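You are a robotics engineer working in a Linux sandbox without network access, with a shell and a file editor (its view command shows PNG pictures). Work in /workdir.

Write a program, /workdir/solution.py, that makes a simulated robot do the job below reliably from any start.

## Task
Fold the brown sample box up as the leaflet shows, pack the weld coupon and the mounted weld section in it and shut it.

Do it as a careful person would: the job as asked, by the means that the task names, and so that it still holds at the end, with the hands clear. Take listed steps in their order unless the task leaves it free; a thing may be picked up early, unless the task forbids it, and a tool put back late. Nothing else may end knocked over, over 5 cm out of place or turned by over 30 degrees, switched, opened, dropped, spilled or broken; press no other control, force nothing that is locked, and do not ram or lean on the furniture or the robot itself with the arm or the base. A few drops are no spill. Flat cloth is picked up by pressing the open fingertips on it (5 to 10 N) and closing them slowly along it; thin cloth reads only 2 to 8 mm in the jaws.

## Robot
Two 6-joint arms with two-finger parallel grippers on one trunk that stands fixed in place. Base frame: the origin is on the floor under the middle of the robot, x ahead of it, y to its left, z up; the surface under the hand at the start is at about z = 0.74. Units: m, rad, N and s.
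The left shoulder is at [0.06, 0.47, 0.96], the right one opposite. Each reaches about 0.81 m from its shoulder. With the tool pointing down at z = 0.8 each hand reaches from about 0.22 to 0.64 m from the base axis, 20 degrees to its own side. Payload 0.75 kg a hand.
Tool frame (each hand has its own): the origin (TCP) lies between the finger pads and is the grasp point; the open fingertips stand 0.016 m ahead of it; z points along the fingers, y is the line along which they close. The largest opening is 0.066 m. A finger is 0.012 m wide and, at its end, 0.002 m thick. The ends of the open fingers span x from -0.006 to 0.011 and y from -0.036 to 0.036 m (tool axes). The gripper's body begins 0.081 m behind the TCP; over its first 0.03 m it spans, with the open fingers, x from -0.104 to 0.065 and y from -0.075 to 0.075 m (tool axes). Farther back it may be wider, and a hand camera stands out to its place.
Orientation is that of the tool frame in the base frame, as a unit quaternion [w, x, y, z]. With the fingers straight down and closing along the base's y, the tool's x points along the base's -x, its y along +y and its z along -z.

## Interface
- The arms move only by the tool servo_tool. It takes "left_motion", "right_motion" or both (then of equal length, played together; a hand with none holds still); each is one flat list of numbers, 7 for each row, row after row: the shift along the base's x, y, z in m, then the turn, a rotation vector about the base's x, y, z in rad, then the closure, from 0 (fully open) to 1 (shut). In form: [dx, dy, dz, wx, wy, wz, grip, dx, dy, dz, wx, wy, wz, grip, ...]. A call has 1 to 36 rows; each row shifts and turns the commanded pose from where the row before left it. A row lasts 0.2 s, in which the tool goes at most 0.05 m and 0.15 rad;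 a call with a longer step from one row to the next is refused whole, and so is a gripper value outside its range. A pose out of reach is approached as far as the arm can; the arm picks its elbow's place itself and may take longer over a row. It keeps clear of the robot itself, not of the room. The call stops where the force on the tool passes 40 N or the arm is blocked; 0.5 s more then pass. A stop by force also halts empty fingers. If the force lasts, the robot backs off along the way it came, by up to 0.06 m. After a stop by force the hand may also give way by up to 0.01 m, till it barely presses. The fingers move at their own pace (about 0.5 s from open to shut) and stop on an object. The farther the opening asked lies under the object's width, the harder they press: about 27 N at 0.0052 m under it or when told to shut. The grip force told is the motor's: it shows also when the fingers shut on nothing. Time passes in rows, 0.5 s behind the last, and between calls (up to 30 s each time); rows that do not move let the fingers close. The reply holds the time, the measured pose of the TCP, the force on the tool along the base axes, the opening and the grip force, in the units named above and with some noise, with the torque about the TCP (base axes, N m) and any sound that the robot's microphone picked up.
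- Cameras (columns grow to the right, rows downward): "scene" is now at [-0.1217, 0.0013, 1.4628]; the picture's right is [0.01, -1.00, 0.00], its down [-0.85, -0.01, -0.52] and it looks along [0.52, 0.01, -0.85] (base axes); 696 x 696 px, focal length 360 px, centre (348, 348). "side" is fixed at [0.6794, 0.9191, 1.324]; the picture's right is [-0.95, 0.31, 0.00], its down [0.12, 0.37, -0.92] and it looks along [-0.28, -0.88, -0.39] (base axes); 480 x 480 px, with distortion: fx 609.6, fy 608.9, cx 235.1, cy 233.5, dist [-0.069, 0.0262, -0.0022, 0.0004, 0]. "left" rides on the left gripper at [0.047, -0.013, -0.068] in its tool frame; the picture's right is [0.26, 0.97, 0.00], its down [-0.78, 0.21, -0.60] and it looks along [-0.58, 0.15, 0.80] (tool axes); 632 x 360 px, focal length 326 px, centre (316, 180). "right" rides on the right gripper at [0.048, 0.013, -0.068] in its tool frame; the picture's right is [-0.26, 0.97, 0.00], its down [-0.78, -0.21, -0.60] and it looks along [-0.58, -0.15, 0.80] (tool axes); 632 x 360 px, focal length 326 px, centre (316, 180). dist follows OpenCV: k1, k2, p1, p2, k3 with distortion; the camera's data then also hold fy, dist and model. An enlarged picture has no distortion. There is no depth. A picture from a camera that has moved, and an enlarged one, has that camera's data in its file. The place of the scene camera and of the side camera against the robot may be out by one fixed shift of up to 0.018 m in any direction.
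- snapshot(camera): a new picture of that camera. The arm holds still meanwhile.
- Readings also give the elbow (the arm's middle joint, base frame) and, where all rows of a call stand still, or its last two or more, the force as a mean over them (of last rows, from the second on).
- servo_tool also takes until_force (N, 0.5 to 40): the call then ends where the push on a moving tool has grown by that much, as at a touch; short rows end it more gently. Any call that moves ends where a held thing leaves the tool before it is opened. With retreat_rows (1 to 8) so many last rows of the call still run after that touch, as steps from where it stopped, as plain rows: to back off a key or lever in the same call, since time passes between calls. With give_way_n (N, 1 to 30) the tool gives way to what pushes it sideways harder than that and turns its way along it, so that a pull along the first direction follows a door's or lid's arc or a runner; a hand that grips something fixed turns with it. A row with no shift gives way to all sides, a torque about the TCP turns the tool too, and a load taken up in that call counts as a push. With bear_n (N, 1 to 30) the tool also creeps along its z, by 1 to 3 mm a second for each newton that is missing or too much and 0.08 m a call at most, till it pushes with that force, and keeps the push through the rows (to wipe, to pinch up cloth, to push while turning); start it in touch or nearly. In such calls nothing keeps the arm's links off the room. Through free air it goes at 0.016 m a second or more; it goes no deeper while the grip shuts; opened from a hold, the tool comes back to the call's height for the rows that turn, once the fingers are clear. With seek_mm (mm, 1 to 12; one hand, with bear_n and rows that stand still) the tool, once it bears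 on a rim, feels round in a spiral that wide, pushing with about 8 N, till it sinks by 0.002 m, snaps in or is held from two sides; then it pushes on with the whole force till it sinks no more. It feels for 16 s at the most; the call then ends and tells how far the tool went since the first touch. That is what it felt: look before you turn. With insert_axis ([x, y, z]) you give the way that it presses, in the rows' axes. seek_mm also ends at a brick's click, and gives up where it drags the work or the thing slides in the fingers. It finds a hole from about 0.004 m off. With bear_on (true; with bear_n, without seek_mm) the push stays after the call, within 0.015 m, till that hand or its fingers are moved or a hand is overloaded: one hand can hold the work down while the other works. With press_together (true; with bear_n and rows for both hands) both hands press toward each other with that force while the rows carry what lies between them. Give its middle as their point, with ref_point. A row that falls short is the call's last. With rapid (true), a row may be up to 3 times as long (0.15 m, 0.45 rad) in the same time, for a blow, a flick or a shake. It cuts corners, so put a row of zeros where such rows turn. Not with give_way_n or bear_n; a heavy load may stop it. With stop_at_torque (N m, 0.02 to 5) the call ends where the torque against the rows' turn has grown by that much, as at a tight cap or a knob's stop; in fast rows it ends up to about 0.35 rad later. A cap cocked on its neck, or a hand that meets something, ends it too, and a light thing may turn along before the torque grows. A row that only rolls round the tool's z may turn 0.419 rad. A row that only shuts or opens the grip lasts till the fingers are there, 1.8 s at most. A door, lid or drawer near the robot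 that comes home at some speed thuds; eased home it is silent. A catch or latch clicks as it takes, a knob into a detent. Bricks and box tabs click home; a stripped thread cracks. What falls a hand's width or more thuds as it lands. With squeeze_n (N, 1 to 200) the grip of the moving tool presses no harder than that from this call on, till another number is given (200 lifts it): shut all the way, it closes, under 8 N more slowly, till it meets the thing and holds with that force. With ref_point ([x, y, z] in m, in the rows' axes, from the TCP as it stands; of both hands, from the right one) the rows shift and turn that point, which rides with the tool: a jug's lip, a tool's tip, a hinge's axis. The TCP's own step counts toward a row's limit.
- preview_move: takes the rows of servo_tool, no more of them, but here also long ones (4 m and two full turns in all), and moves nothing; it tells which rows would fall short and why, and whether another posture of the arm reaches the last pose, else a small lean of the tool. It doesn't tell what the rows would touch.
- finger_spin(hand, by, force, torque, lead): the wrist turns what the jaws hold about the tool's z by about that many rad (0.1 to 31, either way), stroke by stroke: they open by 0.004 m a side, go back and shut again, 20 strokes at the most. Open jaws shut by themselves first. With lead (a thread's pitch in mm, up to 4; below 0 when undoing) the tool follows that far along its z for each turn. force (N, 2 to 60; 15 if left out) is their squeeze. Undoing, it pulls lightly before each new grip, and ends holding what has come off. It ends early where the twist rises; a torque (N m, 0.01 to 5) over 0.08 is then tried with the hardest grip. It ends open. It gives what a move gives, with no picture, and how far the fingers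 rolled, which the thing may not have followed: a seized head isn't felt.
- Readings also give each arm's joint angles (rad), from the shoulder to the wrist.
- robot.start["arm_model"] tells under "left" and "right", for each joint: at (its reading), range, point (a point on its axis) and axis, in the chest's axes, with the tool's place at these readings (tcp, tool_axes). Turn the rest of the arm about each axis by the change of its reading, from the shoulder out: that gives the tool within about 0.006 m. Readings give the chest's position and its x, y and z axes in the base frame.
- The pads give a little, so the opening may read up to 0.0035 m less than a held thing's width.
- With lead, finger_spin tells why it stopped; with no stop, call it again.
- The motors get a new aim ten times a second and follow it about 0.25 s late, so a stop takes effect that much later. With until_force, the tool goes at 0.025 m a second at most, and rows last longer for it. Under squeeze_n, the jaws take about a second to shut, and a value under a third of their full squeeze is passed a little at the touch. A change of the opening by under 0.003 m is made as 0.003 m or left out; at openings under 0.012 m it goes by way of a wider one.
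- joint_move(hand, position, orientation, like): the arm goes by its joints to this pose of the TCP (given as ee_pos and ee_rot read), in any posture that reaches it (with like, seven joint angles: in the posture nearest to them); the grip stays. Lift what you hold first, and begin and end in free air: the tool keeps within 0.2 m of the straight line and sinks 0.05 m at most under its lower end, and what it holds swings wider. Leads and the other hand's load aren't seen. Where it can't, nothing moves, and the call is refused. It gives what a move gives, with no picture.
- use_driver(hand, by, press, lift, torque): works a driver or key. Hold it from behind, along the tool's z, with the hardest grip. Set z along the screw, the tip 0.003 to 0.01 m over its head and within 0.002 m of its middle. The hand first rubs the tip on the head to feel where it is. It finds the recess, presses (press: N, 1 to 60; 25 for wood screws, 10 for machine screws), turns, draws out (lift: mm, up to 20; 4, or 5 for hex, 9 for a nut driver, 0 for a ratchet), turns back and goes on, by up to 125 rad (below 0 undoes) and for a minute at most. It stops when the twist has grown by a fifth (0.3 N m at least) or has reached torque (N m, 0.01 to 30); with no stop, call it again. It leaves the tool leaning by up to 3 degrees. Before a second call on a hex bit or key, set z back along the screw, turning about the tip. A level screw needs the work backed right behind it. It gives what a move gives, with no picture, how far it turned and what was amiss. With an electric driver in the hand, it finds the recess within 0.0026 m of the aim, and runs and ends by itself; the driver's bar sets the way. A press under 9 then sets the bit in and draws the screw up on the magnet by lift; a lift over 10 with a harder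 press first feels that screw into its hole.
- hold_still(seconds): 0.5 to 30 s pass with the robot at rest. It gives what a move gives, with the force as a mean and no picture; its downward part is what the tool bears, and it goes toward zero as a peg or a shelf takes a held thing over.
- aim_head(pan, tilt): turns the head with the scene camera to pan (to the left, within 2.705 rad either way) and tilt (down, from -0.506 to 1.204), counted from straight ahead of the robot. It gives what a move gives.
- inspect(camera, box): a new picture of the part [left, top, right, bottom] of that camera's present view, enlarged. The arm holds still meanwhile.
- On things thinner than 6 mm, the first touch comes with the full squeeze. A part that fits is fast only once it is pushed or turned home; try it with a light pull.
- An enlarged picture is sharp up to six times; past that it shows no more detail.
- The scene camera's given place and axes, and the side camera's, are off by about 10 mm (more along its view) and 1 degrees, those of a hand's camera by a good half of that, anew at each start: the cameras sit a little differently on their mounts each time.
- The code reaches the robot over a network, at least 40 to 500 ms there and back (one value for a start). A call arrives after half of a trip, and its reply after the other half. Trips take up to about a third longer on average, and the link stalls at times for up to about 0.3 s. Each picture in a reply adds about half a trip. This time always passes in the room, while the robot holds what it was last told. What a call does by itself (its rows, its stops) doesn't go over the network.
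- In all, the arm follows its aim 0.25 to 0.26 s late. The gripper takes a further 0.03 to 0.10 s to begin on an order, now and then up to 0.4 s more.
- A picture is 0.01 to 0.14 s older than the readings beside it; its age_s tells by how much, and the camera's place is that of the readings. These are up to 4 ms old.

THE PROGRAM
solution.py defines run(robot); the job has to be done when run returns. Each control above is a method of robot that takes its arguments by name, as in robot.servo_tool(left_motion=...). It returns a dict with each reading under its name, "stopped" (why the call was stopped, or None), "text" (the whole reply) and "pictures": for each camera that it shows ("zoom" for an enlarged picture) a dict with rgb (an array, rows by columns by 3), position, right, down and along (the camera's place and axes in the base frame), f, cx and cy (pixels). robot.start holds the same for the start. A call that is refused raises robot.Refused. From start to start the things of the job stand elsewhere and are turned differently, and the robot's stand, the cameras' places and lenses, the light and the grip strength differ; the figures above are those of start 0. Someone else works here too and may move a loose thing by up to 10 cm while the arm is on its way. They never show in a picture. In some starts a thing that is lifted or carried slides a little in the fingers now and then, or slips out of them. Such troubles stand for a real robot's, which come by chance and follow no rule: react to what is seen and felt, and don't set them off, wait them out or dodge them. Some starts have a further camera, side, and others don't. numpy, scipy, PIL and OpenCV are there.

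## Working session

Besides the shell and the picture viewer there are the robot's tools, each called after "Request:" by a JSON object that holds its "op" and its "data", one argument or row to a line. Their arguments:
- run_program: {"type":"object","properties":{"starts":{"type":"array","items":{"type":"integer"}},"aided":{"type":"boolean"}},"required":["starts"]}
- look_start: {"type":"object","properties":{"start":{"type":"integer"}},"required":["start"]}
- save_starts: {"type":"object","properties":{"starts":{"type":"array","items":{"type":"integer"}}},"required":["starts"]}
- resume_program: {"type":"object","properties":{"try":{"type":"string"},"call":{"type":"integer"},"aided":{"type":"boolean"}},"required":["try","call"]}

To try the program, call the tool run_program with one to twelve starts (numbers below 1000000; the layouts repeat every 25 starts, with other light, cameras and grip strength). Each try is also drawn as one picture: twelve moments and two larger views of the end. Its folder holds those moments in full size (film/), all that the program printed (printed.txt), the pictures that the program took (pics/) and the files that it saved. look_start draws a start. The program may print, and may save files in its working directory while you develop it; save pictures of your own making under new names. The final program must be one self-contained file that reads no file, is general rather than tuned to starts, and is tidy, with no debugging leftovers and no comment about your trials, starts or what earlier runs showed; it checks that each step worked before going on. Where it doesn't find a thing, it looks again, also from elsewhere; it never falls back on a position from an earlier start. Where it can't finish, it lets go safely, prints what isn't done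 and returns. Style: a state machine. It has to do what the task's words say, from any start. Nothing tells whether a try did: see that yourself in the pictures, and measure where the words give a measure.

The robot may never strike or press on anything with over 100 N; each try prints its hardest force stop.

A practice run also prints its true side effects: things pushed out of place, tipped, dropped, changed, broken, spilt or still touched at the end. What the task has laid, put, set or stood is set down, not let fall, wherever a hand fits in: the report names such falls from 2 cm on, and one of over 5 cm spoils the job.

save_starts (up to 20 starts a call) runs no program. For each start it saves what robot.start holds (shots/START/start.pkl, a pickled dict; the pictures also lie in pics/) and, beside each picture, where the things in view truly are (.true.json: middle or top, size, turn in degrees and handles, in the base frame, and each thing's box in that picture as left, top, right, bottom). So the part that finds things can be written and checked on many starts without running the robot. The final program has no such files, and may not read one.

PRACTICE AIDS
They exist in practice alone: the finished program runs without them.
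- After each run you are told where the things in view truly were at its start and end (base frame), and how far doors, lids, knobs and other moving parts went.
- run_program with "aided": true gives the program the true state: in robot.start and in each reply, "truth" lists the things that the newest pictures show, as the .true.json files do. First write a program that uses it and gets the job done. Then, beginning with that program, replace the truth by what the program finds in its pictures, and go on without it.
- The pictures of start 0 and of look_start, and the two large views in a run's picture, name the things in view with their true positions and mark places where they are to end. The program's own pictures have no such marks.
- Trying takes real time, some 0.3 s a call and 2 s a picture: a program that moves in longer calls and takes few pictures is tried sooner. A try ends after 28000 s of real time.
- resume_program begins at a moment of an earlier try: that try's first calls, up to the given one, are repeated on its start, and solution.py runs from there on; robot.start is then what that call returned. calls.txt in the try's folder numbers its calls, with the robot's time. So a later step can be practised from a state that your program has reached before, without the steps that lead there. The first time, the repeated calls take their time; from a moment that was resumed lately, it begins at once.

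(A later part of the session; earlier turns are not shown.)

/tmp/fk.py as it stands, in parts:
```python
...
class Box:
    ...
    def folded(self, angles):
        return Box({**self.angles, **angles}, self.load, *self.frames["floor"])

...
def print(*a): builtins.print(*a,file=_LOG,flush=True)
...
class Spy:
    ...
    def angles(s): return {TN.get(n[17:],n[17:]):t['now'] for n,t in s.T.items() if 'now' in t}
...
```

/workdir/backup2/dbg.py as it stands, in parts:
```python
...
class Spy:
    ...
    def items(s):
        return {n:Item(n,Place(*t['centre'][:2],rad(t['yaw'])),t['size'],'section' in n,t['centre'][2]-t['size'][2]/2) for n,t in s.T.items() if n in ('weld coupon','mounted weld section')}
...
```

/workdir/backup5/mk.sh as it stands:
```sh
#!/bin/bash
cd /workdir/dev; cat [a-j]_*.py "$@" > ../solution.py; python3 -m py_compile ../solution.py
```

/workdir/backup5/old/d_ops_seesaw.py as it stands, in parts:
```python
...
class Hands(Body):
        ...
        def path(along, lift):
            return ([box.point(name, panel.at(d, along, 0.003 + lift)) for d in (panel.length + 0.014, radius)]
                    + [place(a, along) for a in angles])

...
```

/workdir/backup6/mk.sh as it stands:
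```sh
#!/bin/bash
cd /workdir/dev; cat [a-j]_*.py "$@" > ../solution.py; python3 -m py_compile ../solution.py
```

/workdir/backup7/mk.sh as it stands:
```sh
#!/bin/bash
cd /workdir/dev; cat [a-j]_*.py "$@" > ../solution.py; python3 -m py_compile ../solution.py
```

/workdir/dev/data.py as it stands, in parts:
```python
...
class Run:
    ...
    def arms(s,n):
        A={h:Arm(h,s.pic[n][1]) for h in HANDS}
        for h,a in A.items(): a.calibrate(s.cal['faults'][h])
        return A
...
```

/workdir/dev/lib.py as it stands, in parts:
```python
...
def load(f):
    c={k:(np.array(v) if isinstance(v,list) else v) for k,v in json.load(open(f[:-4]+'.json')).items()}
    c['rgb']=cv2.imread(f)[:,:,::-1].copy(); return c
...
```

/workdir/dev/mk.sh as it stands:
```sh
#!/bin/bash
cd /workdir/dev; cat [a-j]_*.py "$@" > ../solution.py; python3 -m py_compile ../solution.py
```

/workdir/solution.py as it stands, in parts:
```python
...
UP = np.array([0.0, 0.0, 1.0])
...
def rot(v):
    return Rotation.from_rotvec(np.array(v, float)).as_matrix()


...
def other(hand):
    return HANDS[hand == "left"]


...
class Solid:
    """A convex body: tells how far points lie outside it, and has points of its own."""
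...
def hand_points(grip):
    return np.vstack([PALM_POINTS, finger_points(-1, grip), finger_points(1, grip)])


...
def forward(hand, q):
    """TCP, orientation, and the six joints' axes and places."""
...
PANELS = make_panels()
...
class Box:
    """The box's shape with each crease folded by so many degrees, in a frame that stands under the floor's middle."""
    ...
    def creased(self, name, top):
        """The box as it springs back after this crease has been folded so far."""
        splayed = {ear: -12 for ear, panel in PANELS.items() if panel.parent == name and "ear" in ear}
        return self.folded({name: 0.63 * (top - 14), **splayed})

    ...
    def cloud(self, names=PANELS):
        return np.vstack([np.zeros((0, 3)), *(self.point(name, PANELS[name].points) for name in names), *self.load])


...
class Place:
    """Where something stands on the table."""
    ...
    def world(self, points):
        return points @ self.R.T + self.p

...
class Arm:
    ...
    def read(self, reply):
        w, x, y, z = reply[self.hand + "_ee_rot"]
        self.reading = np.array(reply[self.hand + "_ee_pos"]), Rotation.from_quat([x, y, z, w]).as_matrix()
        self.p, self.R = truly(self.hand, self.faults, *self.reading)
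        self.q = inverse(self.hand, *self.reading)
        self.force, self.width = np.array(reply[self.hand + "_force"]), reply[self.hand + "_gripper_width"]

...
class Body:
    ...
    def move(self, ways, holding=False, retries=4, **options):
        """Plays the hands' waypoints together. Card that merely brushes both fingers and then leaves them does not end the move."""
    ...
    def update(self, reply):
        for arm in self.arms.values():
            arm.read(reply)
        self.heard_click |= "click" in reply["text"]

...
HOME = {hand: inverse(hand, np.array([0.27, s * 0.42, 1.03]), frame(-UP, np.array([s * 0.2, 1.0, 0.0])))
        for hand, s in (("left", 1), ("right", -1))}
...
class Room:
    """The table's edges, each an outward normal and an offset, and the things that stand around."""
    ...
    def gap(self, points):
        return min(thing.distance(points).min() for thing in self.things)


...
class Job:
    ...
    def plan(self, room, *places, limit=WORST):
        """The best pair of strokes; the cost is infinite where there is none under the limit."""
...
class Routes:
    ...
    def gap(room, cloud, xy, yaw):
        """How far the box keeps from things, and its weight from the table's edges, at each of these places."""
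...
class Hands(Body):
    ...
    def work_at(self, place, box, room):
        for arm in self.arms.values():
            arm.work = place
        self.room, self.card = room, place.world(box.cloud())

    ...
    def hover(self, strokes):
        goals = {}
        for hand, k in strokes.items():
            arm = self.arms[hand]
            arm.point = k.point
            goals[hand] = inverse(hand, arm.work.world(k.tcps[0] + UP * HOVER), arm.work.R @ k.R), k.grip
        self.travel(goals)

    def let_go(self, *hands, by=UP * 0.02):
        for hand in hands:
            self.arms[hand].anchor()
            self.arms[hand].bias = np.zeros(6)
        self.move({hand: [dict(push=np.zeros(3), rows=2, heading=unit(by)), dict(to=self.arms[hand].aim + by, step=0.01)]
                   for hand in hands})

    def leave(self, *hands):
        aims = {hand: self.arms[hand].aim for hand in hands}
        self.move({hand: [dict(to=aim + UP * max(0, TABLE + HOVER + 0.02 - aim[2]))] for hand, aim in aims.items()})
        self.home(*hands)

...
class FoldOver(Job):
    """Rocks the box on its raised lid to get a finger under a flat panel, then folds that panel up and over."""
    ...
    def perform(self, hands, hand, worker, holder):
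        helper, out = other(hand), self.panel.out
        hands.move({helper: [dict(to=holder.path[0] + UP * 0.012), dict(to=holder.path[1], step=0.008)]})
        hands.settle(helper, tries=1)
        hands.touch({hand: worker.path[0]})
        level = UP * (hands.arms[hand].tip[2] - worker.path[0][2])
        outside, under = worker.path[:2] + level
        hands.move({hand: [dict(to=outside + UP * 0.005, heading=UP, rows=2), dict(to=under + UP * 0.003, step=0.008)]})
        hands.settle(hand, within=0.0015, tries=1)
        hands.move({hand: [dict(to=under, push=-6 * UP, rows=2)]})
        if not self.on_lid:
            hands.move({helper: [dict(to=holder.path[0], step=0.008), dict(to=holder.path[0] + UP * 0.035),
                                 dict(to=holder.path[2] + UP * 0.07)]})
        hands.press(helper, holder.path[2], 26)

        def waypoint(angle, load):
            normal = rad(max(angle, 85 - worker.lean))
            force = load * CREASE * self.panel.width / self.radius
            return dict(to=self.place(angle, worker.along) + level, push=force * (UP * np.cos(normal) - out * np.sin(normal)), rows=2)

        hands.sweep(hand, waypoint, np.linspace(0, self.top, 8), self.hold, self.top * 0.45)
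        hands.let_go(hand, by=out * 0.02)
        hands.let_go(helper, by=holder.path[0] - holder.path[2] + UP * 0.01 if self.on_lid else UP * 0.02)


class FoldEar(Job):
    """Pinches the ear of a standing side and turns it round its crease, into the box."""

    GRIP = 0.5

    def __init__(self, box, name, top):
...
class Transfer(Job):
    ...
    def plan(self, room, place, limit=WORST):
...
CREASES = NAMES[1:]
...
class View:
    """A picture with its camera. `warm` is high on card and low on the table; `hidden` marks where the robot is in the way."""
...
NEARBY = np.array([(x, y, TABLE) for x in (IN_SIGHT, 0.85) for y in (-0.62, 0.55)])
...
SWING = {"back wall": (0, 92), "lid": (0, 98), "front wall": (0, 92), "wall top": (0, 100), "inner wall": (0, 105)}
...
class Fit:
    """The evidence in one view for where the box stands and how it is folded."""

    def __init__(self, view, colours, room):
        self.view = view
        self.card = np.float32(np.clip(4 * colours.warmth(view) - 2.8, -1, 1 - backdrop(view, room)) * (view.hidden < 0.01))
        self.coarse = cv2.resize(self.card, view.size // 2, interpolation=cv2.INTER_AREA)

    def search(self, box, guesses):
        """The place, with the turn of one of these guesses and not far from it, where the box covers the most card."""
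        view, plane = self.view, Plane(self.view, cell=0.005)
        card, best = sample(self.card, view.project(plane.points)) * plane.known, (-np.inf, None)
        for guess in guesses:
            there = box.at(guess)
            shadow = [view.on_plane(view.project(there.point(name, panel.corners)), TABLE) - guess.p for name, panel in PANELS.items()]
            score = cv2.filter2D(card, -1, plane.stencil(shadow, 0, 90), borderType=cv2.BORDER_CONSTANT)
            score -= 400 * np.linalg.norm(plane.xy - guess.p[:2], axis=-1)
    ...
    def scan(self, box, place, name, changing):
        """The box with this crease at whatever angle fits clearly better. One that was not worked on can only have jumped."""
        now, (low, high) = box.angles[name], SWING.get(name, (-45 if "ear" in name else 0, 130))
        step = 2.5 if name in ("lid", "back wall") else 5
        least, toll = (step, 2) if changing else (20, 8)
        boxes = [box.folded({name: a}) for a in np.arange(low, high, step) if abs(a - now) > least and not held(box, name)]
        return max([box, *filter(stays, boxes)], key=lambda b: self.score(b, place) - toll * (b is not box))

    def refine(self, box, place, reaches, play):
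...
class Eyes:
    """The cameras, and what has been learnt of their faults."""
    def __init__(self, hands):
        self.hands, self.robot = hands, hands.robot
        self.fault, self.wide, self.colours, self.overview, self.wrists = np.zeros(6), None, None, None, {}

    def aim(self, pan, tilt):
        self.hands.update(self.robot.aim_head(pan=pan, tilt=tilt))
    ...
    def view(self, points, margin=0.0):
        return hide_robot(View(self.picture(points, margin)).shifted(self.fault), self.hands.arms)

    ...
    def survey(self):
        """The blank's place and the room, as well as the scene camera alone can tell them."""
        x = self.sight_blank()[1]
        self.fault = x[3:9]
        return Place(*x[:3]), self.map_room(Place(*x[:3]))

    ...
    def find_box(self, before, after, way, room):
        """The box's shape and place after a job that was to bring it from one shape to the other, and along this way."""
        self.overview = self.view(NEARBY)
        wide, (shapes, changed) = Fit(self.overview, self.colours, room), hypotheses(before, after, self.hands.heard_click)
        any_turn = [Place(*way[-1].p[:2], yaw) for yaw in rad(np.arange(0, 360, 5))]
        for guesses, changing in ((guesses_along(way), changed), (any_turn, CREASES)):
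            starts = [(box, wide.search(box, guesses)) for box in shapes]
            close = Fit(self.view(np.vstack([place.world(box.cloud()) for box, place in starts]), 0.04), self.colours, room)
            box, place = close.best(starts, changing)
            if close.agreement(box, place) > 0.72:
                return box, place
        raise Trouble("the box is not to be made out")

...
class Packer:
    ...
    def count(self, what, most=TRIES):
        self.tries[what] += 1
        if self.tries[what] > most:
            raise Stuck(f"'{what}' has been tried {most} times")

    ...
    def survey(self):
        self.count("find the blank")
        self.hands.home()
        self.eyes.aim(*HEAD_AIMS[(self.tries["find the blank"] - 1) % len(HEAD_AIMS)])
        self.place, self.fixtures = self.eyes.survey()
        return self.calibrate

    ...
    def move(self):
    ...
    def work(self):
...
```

View /tmp/a.png

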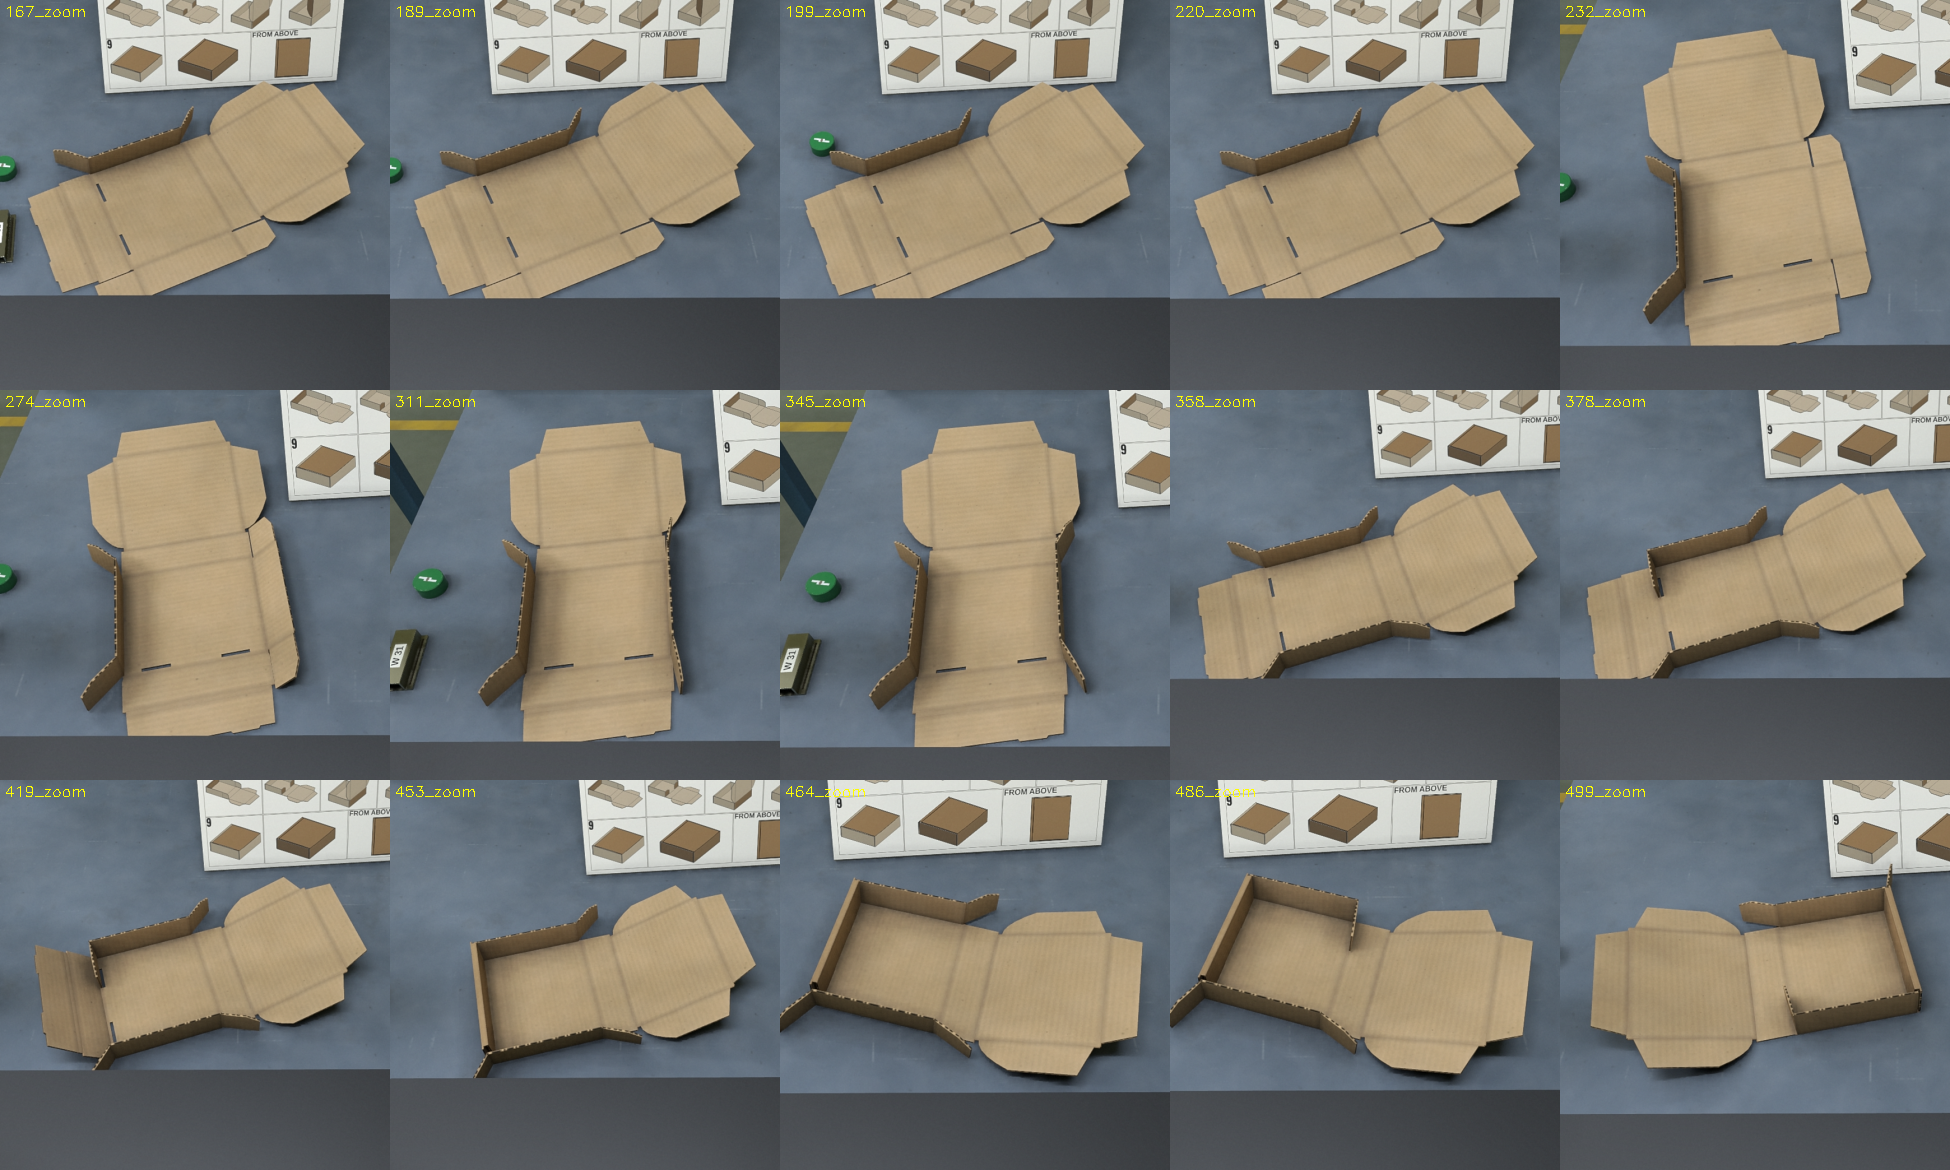

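View /tmp/b.png

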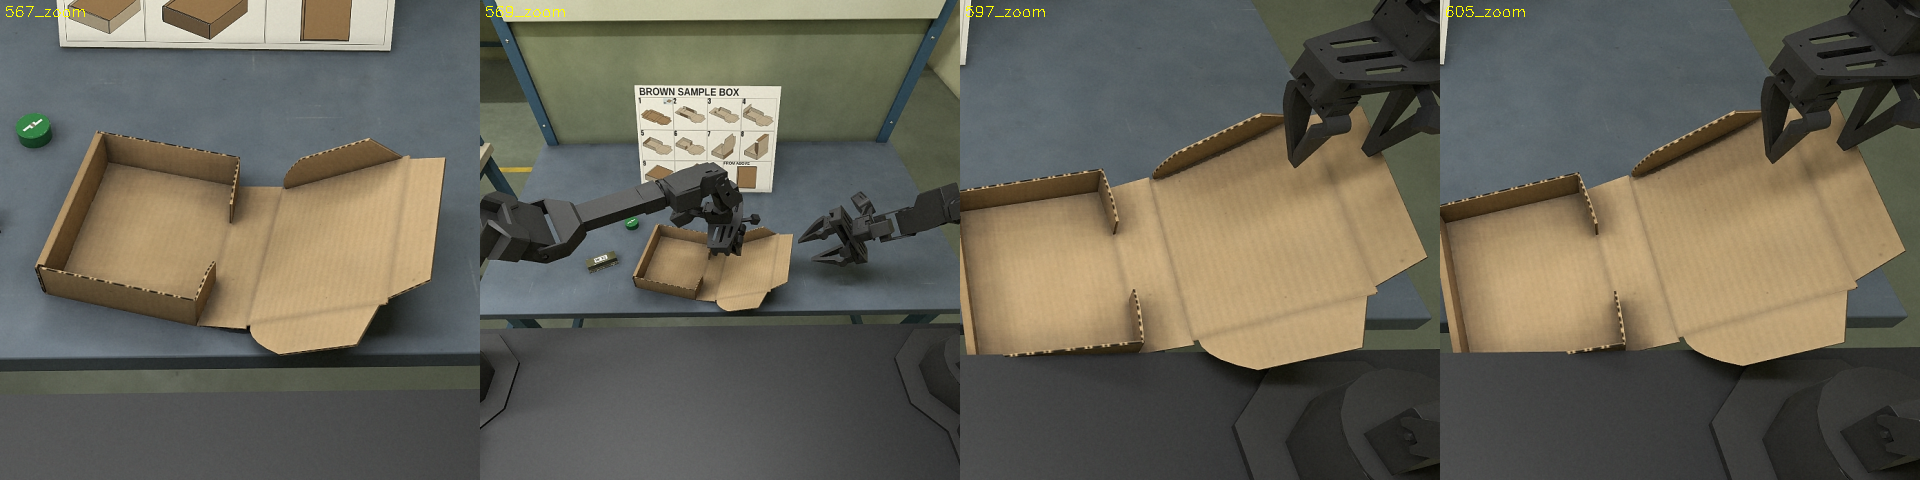

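```bash
cd /workdir/dev; python3 - <<'E'
import glob
def sub(old,new):
    fs=[f for f in glob.glob('[a-j]_*.py') if old in open(f).read()]
    assert len(fs)==1,(old,fs)
    s=open(fs[0]).read(); assert s.count(old)==1
    open(fs[0],'w').write(s.replace(old,new))
sub('''        """The box with this crease at whatever angle fits clearly better. One that was not worked on can only have jumped."""
        now, (low, high) = box.angles[name], SWING.get(name, (-45 if "ear" in name else 0, 130))
''','''        """The box with this crease at whatever angle fits clearly better.

        One that was not worked on can only have jumped, and a splayed ear does not swing into the box by itself.
        """
        now = box.angles[name]
        low, high = (-60, 130 if now > 25 else 15) if "ear" in name else SWING.get(name, (0, 130))
''')
sub('''    def leave(self, *hands):
''','''    def back_off(self, hand, way):
        """Draws the fingers off the card, this way and a little upward, as far as there is room."""
        arm = self.arms[hand]
        points, shifts = hand_points(arm.grip) @ arm.R.T + arm.p, [way * far + UP * 0.015 for far in (0.075, 0.06, 0.045, 0.03, 0.015)]
        self.let_go(hand, by=next((by for by in shifts if self.room.gap(points + arm.work.R @ by) > 0.005), shifts[-1]))

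    def leave(self, *hands):
''')
sub('''        hands.let_go(helper, by=holder.path[0] - holder.path[2] + UP * 0.01 if self.on_lid else UP * 0.02)
''','''        hands.let_go(helper, by=holder.path[0] - holder.path[2] + UP * 0.01 if self.on_lid else UP * 0.02)

    def give_up(self, hands, plan):
        """The finger comes out from under the panel before the hand rises, or the box would hang on it."""
        with suppress(Trouble):
            hands.back_off(plan.hand, self.panel.out)
        super().give_up(hands, plan)
''')
E
./mk.sh; cp ../solution.py /tmp/newb.py; cp ../backup8/final_b.py /tmp/oldb.py; grep -n "^SWING" ../solution.py; sed -n '/^def hide_robot/,/^def backdrop/p;/^def inverse/,/^def jacobian/p' ../solution.py; cat fk.sh; cat x_fake.py | head -40
cat > /tmp/rep.py <<'E'
import sys,json,cv2,numpy as np,importlib,types
sys.path.insert(0,'/tmp'); S=importlib.import_module(sys.argv[1])
D='/workdir/runs/073_start246/pics/'
def pic(n,k='zoom'):
    j=json.load(open(D+f'{n:03d}_{k}.json')); j['rgb']=cv2.imread(D+f'{n:03d}_{k}.png')[...,::-1].copy(); return j
class R:
    q=[]
    def inspect(s,**k): return {'pictures':{'zoom':pic(s.q.pop(0))}}
r=R(); arms={}
for h in S.HANDS:
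    p,Rm=S.forward(h,S.HOME[h])[:2]; arms[h]=types.SimpleNamespace(hand=h,p=p,R=Rm,q=S.HOME[h],grip=0.0,width=0.066)
e=S.Eyes(types.SimpleNamespace(robot=r,arms=arms,heard_click=False))
e.wide=S.View(pic(4,'scene') if __import__('os').path.exists(D+'004_scene.json') else pic(3,'scene')); r.q=[4,5,6]
place,room=e.survey()
def show(b,p): print({k:round(v) for k,v in b.angles.items() if abs(v)>3},p.p[:2].round(3),round(np.degrees(p.yaw)),flush=True)
box=S.Box({'left side':88,'right side':88,'lid':22,'left front ear':-35,'left back ear':-30,'right front ear':-30,'right back ear':-30})
r.q=[344,345,345]; box,place=e.find_box(box,box,[S.Place(0.38,0.1,np.radians(-90))],room); show(box,place)
r.q=[357,358,358]; box,place=e.find_box(box,box,[S.Place(0.36,0.05,np.radians(-163))],room); show(box,place)
after=box.creased('left front ear',160)
r.q=[377,378,378]; box,place=e.find_box(box,after,[place],room); show(box,place)
E
cd /tmp; (timeout 100 python3 rep.py oldb > o.txt 2>&1 & timeout 100 python3 rep.py newb > n.txt 2>&1; wait); tail -n 5 o.txt n.txt; ls /workdir/runs/073_start246/pics | head -14
```

```text
2148:SWING = {"back wall": (0, 92), "lid": (0, 98), "front wall": (0, 92), "wall top": (0, 100), "inner wall": (0, 105)}
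def inverse(hand, p, R):
    """Joint angles for one TCP pose or many; an arm that falls short comes out stretched."""
    w = p - R[..., 2] * HAND_LENGTH - SHOULDER[hand]
    c = np.clip((np.sum(w * w, -1) - UPPER_ARM ** 2 - FOREARM ** 2) / (2 * UPPER_ARM * FOREARM), -1, 1)
    bend = np.arccos(c)
    waist = np.arctan2(w[..., 1], w[..., 0])
    lean = (np.arctan2(np.hypot(w[..., 0], w[..., 1]), w[..., 2])
            - np.arctan2(FOREARM * np.sin(bend), UPPER_ARM + FOREARM * c))
    M = np.swapaxes(turn(2, waist) @ turn(1, lean + bend), -1, -2) @ R
    return np.stack([waist, lean - ELBOW_SET, bend + ELBOW_SET, np.arctan2(M[..., 1, 2], M[..., 0, 2]),
                     np.arccos(np.clip(M[..., 2, 2], -1, 1)), np.arctan2(M[..., 2, 1], -M[..., 2, 0])], -1)


def jacobian(hand, q, point):
def hide_robot(view, arms):
    cube = np.array(list(product((-1, 1), repeat=3)))
    cover(view.hidden, view, PLATFORM.corners + [0.008, 0, 0])
    for hand, arm in arms.items():
        joints = forward(hand, arm.q)[3][1:4]
        hand_parts = [part.corners for part in PALM] + [finger_points(side, arm.grip) for side in (-1, 1)]
        for points, radius in [(joints[:2], 0.04), (joints[1:], 0.04)] + [(part @ arm.R.T + arm.p, 0.007) for part in hand_parts]:
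            cover(view.hidden, view, (points[:, None] + cube * radius).reshape(-1, 3))
    return view


def backdrop(view, room):
#!/bin/bash
# fk.sh x y yaw name=angle ... : dry run
cd /workdir/dev; OMP_NUM_THREADS=1 OPENBLAS_NUM_THREADS=1 python3 fake.py 10 "$@" 2>&1 | tail -8; grep -v '^[0-9]' /tmp/fake/out.txt | grep -v look | head -${N:-8} | cut -c1-170

def _fcal(s,room):
    first,x=s.sight_blank(); s.hands.work_at(Place(*x[:3]),Box(),room)
    for h in HANDS:
        for q in viewpoints(h,Place(*x[:3]),room): s.hands.travel({h:(q,0.0)}); print('  vp',h,_ints(deg(q)),_ints(forward(h,q)[0]*1000))
        s.hands.home(h)
    return s.robot.place()
Eyes.calibrate=_fcal
_w2=Packer.work
def _fwork(s):
    j=s.job; p=s.plan; n=_w2(s); r=s.hands.robot; T=r.r.s['truth']; inv={v:k for k,v in TN.items()}
    T[:]=[t for t in T if 'now' not in t]+[{'name':'brown sample box '+inv.get(k,k),'now':a,'pivot':[9,9,9]} for k,a in j.outcome.angles.items()]
    for t in T:
        if t['name']=='brown sample box': t['centre'][:2]=j.way[-1].p[:2]; t['yaw']=deg(j.way[-1].yaw)
        if t['name']==j.name: G=j.moved(s.place,p)[0].place; t['centre'][:2]=G.p[:2]; t['yaw']=deg(G.yaw)
        elif t['name'] in s.items and s.items[t['name']].base>TABLE: P=j.way[-1].then(j.way[0].of(s.items[t['name']].place)); t['centre'][:2]=P.p[:2]; t['yaw']=deg(P.yaw)
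    return n
Packer.work=_fwork
Eyes.bare_table=lambda s,p: p
Arm.holds_item=property(lambda a: a.grip>0.9)
Eyes.hand_view=lambda s,h: (0,0)
align=lambda *a: np.zeros(3)
==> o.txt <==
{'lid': 22, 'right side': 88, 'right front ear': -24, 'right back ear': -23, 'left side': 95, 'left front ear': -43, 'left back ear': -43} [0.391 0.252] -82
{'lid': 20, 'right side': 86, 'right front ear': -24, 'right back ear': -23, 'left side': 97, 'left front ear': -44, 'left back ear': -44} [0.334 0.158] -161
{'lid': 21, 'right side': 86, 'right front ear': -24, 'right back ear': -23, 'left side': 94, 'left front ear': 90, 'left back ear': -43} [0.335 0.16 ] -161

==> n.txt <==
{'lid': 22, 'right side': 88, 'right front ear': -24, 'right back ear': -23, 'left side': 95, 'left front ear': -43, 'left back ear': -43} [0.391 0.252] -82
{'lid': 20, 'right side': 86, 'right front ear': -24, 'right back ear': -23, 'left side': 97, 'left front ear': -44, 'left back ear': -44} [0.334 0.158] -161
{'lid': 21, 'right side': 86, 'right front ear': -24, 'right back ear': -23, 'left side': 94, 'left front ear': 90, 'left back ear': -43} [0.335 0.16 ] -161
000_left.json
000_left.png
000_right.json
000_right.png
000_scene.json
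000_scene.png
000_side.json
000_side.png
003_scene.json
003_scene.png
004_zoom.json
004_zoom.png
005_zoom.json
005_zoom.png
```

```bash
cd /tmp; nproc; python3 - <<'E'
s=open('/tmp/rep.py').read()
s=s[:s.index("def show")]+'''
seed=int(sys.argv[2]); rng=np.random.default_rng(seed); f0=e.fault.copy()
if seed: e.fault=f0+rng.normal(0,1,6)*[.003,.003,.003,.003,.003,.003]
out=[]
def step(ns,box,after,way):
    r.q=[ns[0]]+[ns[1]]*3
    b,p=e.find_box(box,after,way,room); out.append(f"{ns[1]}: side {b.angles['right side']:.0f} ear {b.angles['right front ear']:.0f}"); return b,p
box=S.Box({'left side':92,'lid':22,'left front ear':-40,'left back ear':-40})
try:
    box,place=step((231,232),box,box,[S.Place(0.39,0.25,np.radians(-82))])
    box,place=step((273,274),box,box.creased('right side',152),[place])
    box,place=step((310,311),box,box.creased('right side',152),[place])
    box,place=step((344,345),box,box.creased('right side',155),[place])
    box,place=step((357,358),box,box,[place,S.Place(0.335,0.158,np.radians(-161))])
    box,place=step((377,378),box,box.creased('left front ear',160).folded({'left side':90}),[place])
except Exception as x: out.append(str(x))
print(sys.argv[1],seed,' | '.join(out))
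'''
open('/tmp/rep2.py','w').write(s)
E
export OMP_NUM_THREADS=1 OPENBLAS_NUM_THREADS=1; for s in 0 1 2 3; do for b in oldb newb; do echo $b $s; done; done | timeout 150 xargs -P $(nproc) -L1 python3 rep2.py 2>&1 | sort
```

```text
2
newb 0 232: side 0 ear -0 | 274: side 39 ear -0 | 311: side 80 ear -9 | 345: side 87 ear -23 | 358: side 86 ear -23 | 378: side 86 ear -23
newb 1 232: side 0 ear 0 | 274: side 40 ear -0 | 311: side 80 ear -8 | 345: side 88 ear -23 | 358: side 87 ear -23 | 378: side 87 ear -23
newb 2 232: side 0 ear 0 | 274: side 42 ear 0 | 311: side 82 ear -7 | 345: side 88 ear -23 | 358: side 89 ear -23 | 378: side 89 ear -23
oldb 0 232: side 0 ear -0 | 274: side 39 ear -0 | 311: side 80 ear -9 | 345: side 87 ear 90 | 358: side 86 ear 92 | 378: side 86 ear 92
oldb 1 232: side 0 ear 0 | 274: side 40 ear -0 | 311: side 80 ear -8 | 345: side 88 ear -23 | 358: side 87 ear -23 | 378: side 87 ear -23
oldb 2 232: side 0 ear 0 | 274: side 42 ear 0 | 311: side 82 ear -7 | 345: side 88 ear -23 | 358: side 89 ear -23 | 378: side 89 ear -23
oldb 3 232: side 0 ear -0 | 274: side 39 ear -1 | 311: side 80 ear -9 | 345: side 87 ear 90 | 358: side 86 ear 91 | 378: side 86 ear 91
```

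```bash
cd /workdir; for d in runs/06[789]_start2{00,11} runs/07[01]_start211 runs/072_start225 runs/073_start243; do [ -d $d ] && echo $d $(stat -c %y $d/solution.py | cut -c12-19) $(stat -c %y $d/printed.txt | cut -c12-19) $(head -c 200 $d/calls.txt | head -1) $(wc -l < $d/calls.txt); done
cat > /tmp/smoke.py <<'E'
import sys,numpy as np,types
sys.path.insert(0,'/tmp'); import newb as S
from scipy.spatial.transform import Rotation
class R:
    Refused=RuntimeError
    def __init__(s):
        s.pose={h:list(S.forward(h,S.HOME[h])[:2]) for h in S.HANDS}; s.start=s.rep()
    def rep(s):
        d={'stopped':None,'text':''}
        for h,(p,Rm) in s.pose.items():
            x,y,z,w=Rotation.from_matrix(Rm).as_quat(); d.update({h+'_ee_pos':p,h+'_ee_rot':[w,x,y,z],h+'_force':[0,0,0],h+'_gripper_width':0.066})
        return d
    def servo_tool(s,**k):
        for h in S.HANDS:
            m=np.reshape(k.get(h+'_motion',[]),(-1,7))
            for r in m: s.pose[h]=[s.pose[h][0]+r[:3],S.rot(r[3:6])@s.pose[h][1]]
            if len(m) and s.v: print(h,len(m),m[:,:3].sum(0).round(3))
        return s.rep()
r=R(); r.v=0; H=S.Hands(r)
box=S.Box({**dict.fromkeys(S.TRAY,90.),'lid':18,'back wall':17,'left wing':95,'left back ear':85,'right back ear':85})
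place=S.Place(0.37,0.06,np.radians(170))
leaf=S.Solid(S.Place(0.72,-0.05,np.radians(-90)).world(S.LEAFLET),1); room=S.Room([],[leaf]) if 0 else S.Room()
job=S.FoldOver(box,'flap',120,4); plan=job.plan(room,place); print(plan.cost,plan.hand)
H.work_at(place,box,room); H.hover(plan.strokes)
H.move({plan.hand:[dict(to=job.place(70,plan.worker.along))],S.other(plan.hand):[dict(to=plan.holder.path[2])]})
r.v=1; job.give_up(H,plan); H.leave(*plan.strokes)
H.room=S.Room(room.edges,[leaf]); H.back_off('right',S.PANELS['flap'].out)
E
timeout 60 python3 /tmp/smoke.py; diff backup8/final_b.py solution.py
```

```text
runs/067_start200 14:53:57 15:29:39 1 4.1 s servo_tool 684
runs/068_start200 15:45:20 15:45:21 1 4.1 s servo_tool 854
runs/067_start211 14:53:28 15:29:20 1 3.6 s servo_tool 686
runs/068_start211 15:45:21 15:45:21 1 3.6 s servo_tool 745
runs/069_start211 16:45:31 16:45:31 1 3.6 s servo_tool 416
runs/070_start211 17:03:47 17:03:48 1 3.6 s servo_tool 508
runs/071_start211 17:14:05 17:14:06 1 3.6 s servo_tool 453
runs/072_start225 17:21:02 18:02:56 1 4.5 s servo_tool 847
runs/073_start243 18:07:55 18:38:39 1 3.8 s servo_tool 625
1.3955175111475315 right
right 11 [-0.012 -0.074  0.018]
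left 4 [0. 0. 0.]
right 4 [0. 0. 0.]
left 5 [ 0.003 -0.01   0.048]
right 5 [0.001 0.001 0.023]
left 4 [-0.002  0.004  0.089]
right 4 [0.003 0.    0.058]
left 21 [-0.038  0.534  0.127]
right 21 [-0.077 -0.122  0.132]
right 11 [-0.013 -0.075  0.018]
952a953,958
>     def back_off(self, hand, way):
>         """Draws the fingers off the card, this way and a little upward, as far as there is room."""
>         arm = self.arms[hand]
>         points, shifts = hand_points(arm.grip) @ arm.R.T + arm.p, [way * far + UP * 0.015 for far in (0.075, 0.06, 0.045, 0.03, 0.015)]
>         self.let_go(hand, by=next((by for by in shifts if self.room.gap(points + arm.work.R @ by) > 0.005), shifts[-1]))
> 
1235a1242,1247
>     def give_up(self, hands, plan):
>         """The finger comes out from under the panel before the hand rises, or the box would hang on it."""
>         with suppress(Trouble):
>             hands.back_off(plan.hand, self.panel.out)
>         super().give_up(hands, plan)
> 
2199,2200c2211,2216
<         """The box with this crease at whatever angle fits clearly better. One that was not worked on can only have jumped."""
<         now, (low, high) = box.angles[name], SWING.get(name, (-45 if "ear" in name else 0, 130))
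---
>         """The box with this crease at whatever angle fits clearly better.
> 
>         One that was not worked on can only have jumped, and a splayed ear does not swing into the box by itself.
>         """
>         now = box.angles[name]
>         low, high = (-60, 130 if now > 25 else 15) if "ear" in name else SWING.get(name, (0, 130))
```

```bash
cd /workdir/dev; python3 - <<'E'
import glob
def sub(old,new):
    fs=[f for f in glob.glob('[a-j]_*.py') if old in open(f).read()]
    assert len(fs)==1,(old,fs)
    s=open(fs[0]).read(); assert s.count(old)==1
    open(fs[0],'w').write(s.replace(old,new))
sub('''        """The box with this crease at whatever angle fits clearly better.

        One that was not worked on can only have jumped, and a splayed ear does not swing into the box by itself.
        """
        now = box.angles[name]
        low, high = (-60, 130 if now > 25 else 15) if "ear" in name else SWING.get(name, (0, 130))
''','''        """The box with this crease at whatever angle fits clearly better. One that was not worked on can only have jumped."""
        now, (low, high) = box.angles[name], SWING.get(name, (-45 if "ear" in name else 0, 15 if name in self.splayed else 130))
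''')
sub('''    """The evidence in one view for where the box stands and how it is folded."""

    def __init__(self, view, colours, room):
        self.view = view
''','''    """The evidence in one view for where the box stands and how it is folded.

    Splayed ears are those that no hand has turned in yet; they do not swing into the box by themselves.
    """

    def __init__(self, view, colours, room, splayed=()):
        self.view, self.splayed = view, splayed
''')
sub('''np.zeros(6), None, None, None, {}
''','''np.zeros(6), None, None, None, {}
        self.splayed = {name for name in CREASES if "ear" in name}
''')
sub('''        self.overview = self.view(NEARBY)
''','''        self.overview, self.splayed = self.view(NEARBY), {name for name in self.splayed if after.angles[name] < 45}
''')
sub('''            close = Fit(self.view(np.vstack([place.world(box.cloud()) for box, place in starts]), 0.04), self.colours, room)
''','''            view = self.view(np.vstack([place.world(box.cloud()) for box, place in starts]), 0.04)
            close = Fit(view, self.colours, room, self.splayed)
''')
E
./mk.sh; cp ../solution.py /tmp/newb.py; cd /tmp; sed -i "s/ear {b.angles\['right front ear'\]:.0f}/ear {b.angles['right front ear']:.0f} left ear {b.angles['left front ear']:.0f}/" rep2.py
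export OMP_NUM_THREADS=1 OPENBLAS_NUM_THREADS=1; (timeout 70 python3 rep2.py newb 0 & timeout 70 python3 rep2.py newb 3; wait); timeout 20 python3 smoke.py | head -2; python3 -m pyflakes /workdir/solution.py 2>&1 | head -3; diff /workdir/backup8/final_b.py /workdir/solution.py | grep '^>' | cut -c1-150; cp /workdir/solution.py /workdir/backup8/final_c.py; md5sum /workdir/solution.py
```

```text
newb 3 232: side 0 ear -0 left ear -44 | 274: side 39 ear -1 left ear -44 | 311: side 80 ear -9 left ear -43 | 345: side 87 ear -23 left ear -43 | 358: side 86 ear -24 left ear -43 | 378: side 86 ear -24 left ear 89
newb 0 232: side 0 ear -0 left ear -43 | 274: side 39 ear -0 left ear -44 | 311: side 80 ear -9 left ear -43 | 345: side 87 ear -23 left ear -43 | 358: side 86 ear -23 left ear -44 | 378: side 86 ear -23 left ear 90
1.3955175111475315 right
right 11 [-0.012 -0.074  0.018]
python3.13: No module named pyflakes
>     def back_off(self, hand, way):
>         """Draws the fingers off the card, this way and a little upward, as far as there is room."""
>         arm = self.arms[hand]
>         points, shifts = hand_points(arm.grip) @ arm.R.T + arm.p, [way * far + UP * 0.015 for far in (0.075, 0.06, 0.045, 0.03, 0.015)]
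>         self.let_go(hand, by=next((by for by in shifts if self.room.gap(points + arm.work.R @ by) > 0.005), shifts[-1]))
> 
>     def give_up(self, hands, plan):
>         """The finger comes out from under the panel before the hand rises, or the box would hang on it."""
>         with suppress(Trouble):
>             hands.back_off(plan.hand, self.panel.out)
>         super().give_up(hands, plan)
> 
>     """The evidence in one view for where the box stands and how it is folded.
> 
>     Splayed ears are those that no hand has turned in yet; they do not swing into the box by themselves.
>     """
>     def __init__(self, view, colours, room, splayed=()):
>         self.view, self.splayed = view, splayed
>         now, (low, high) = box.angles[name], SWING.get(name, (-45 if "ear" in name else 0, 15 if name in self.splayed else 130))
>         self.splayed = {name for name in CREASES if "ear" in name}
>         self.overview, self.splayed = self.view(NEARBY), {name for name in self.splayed if after.angles[name] < 45}
>             view = self.view(np.vstack([place.world(box.cloud()) for box, place in starts]), 0.04)
>             close = Fit(view, self.colours, room, self.splayed)
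1054f9a2f10140447eed1b0a008d3e54  /workdir/solution.py
```

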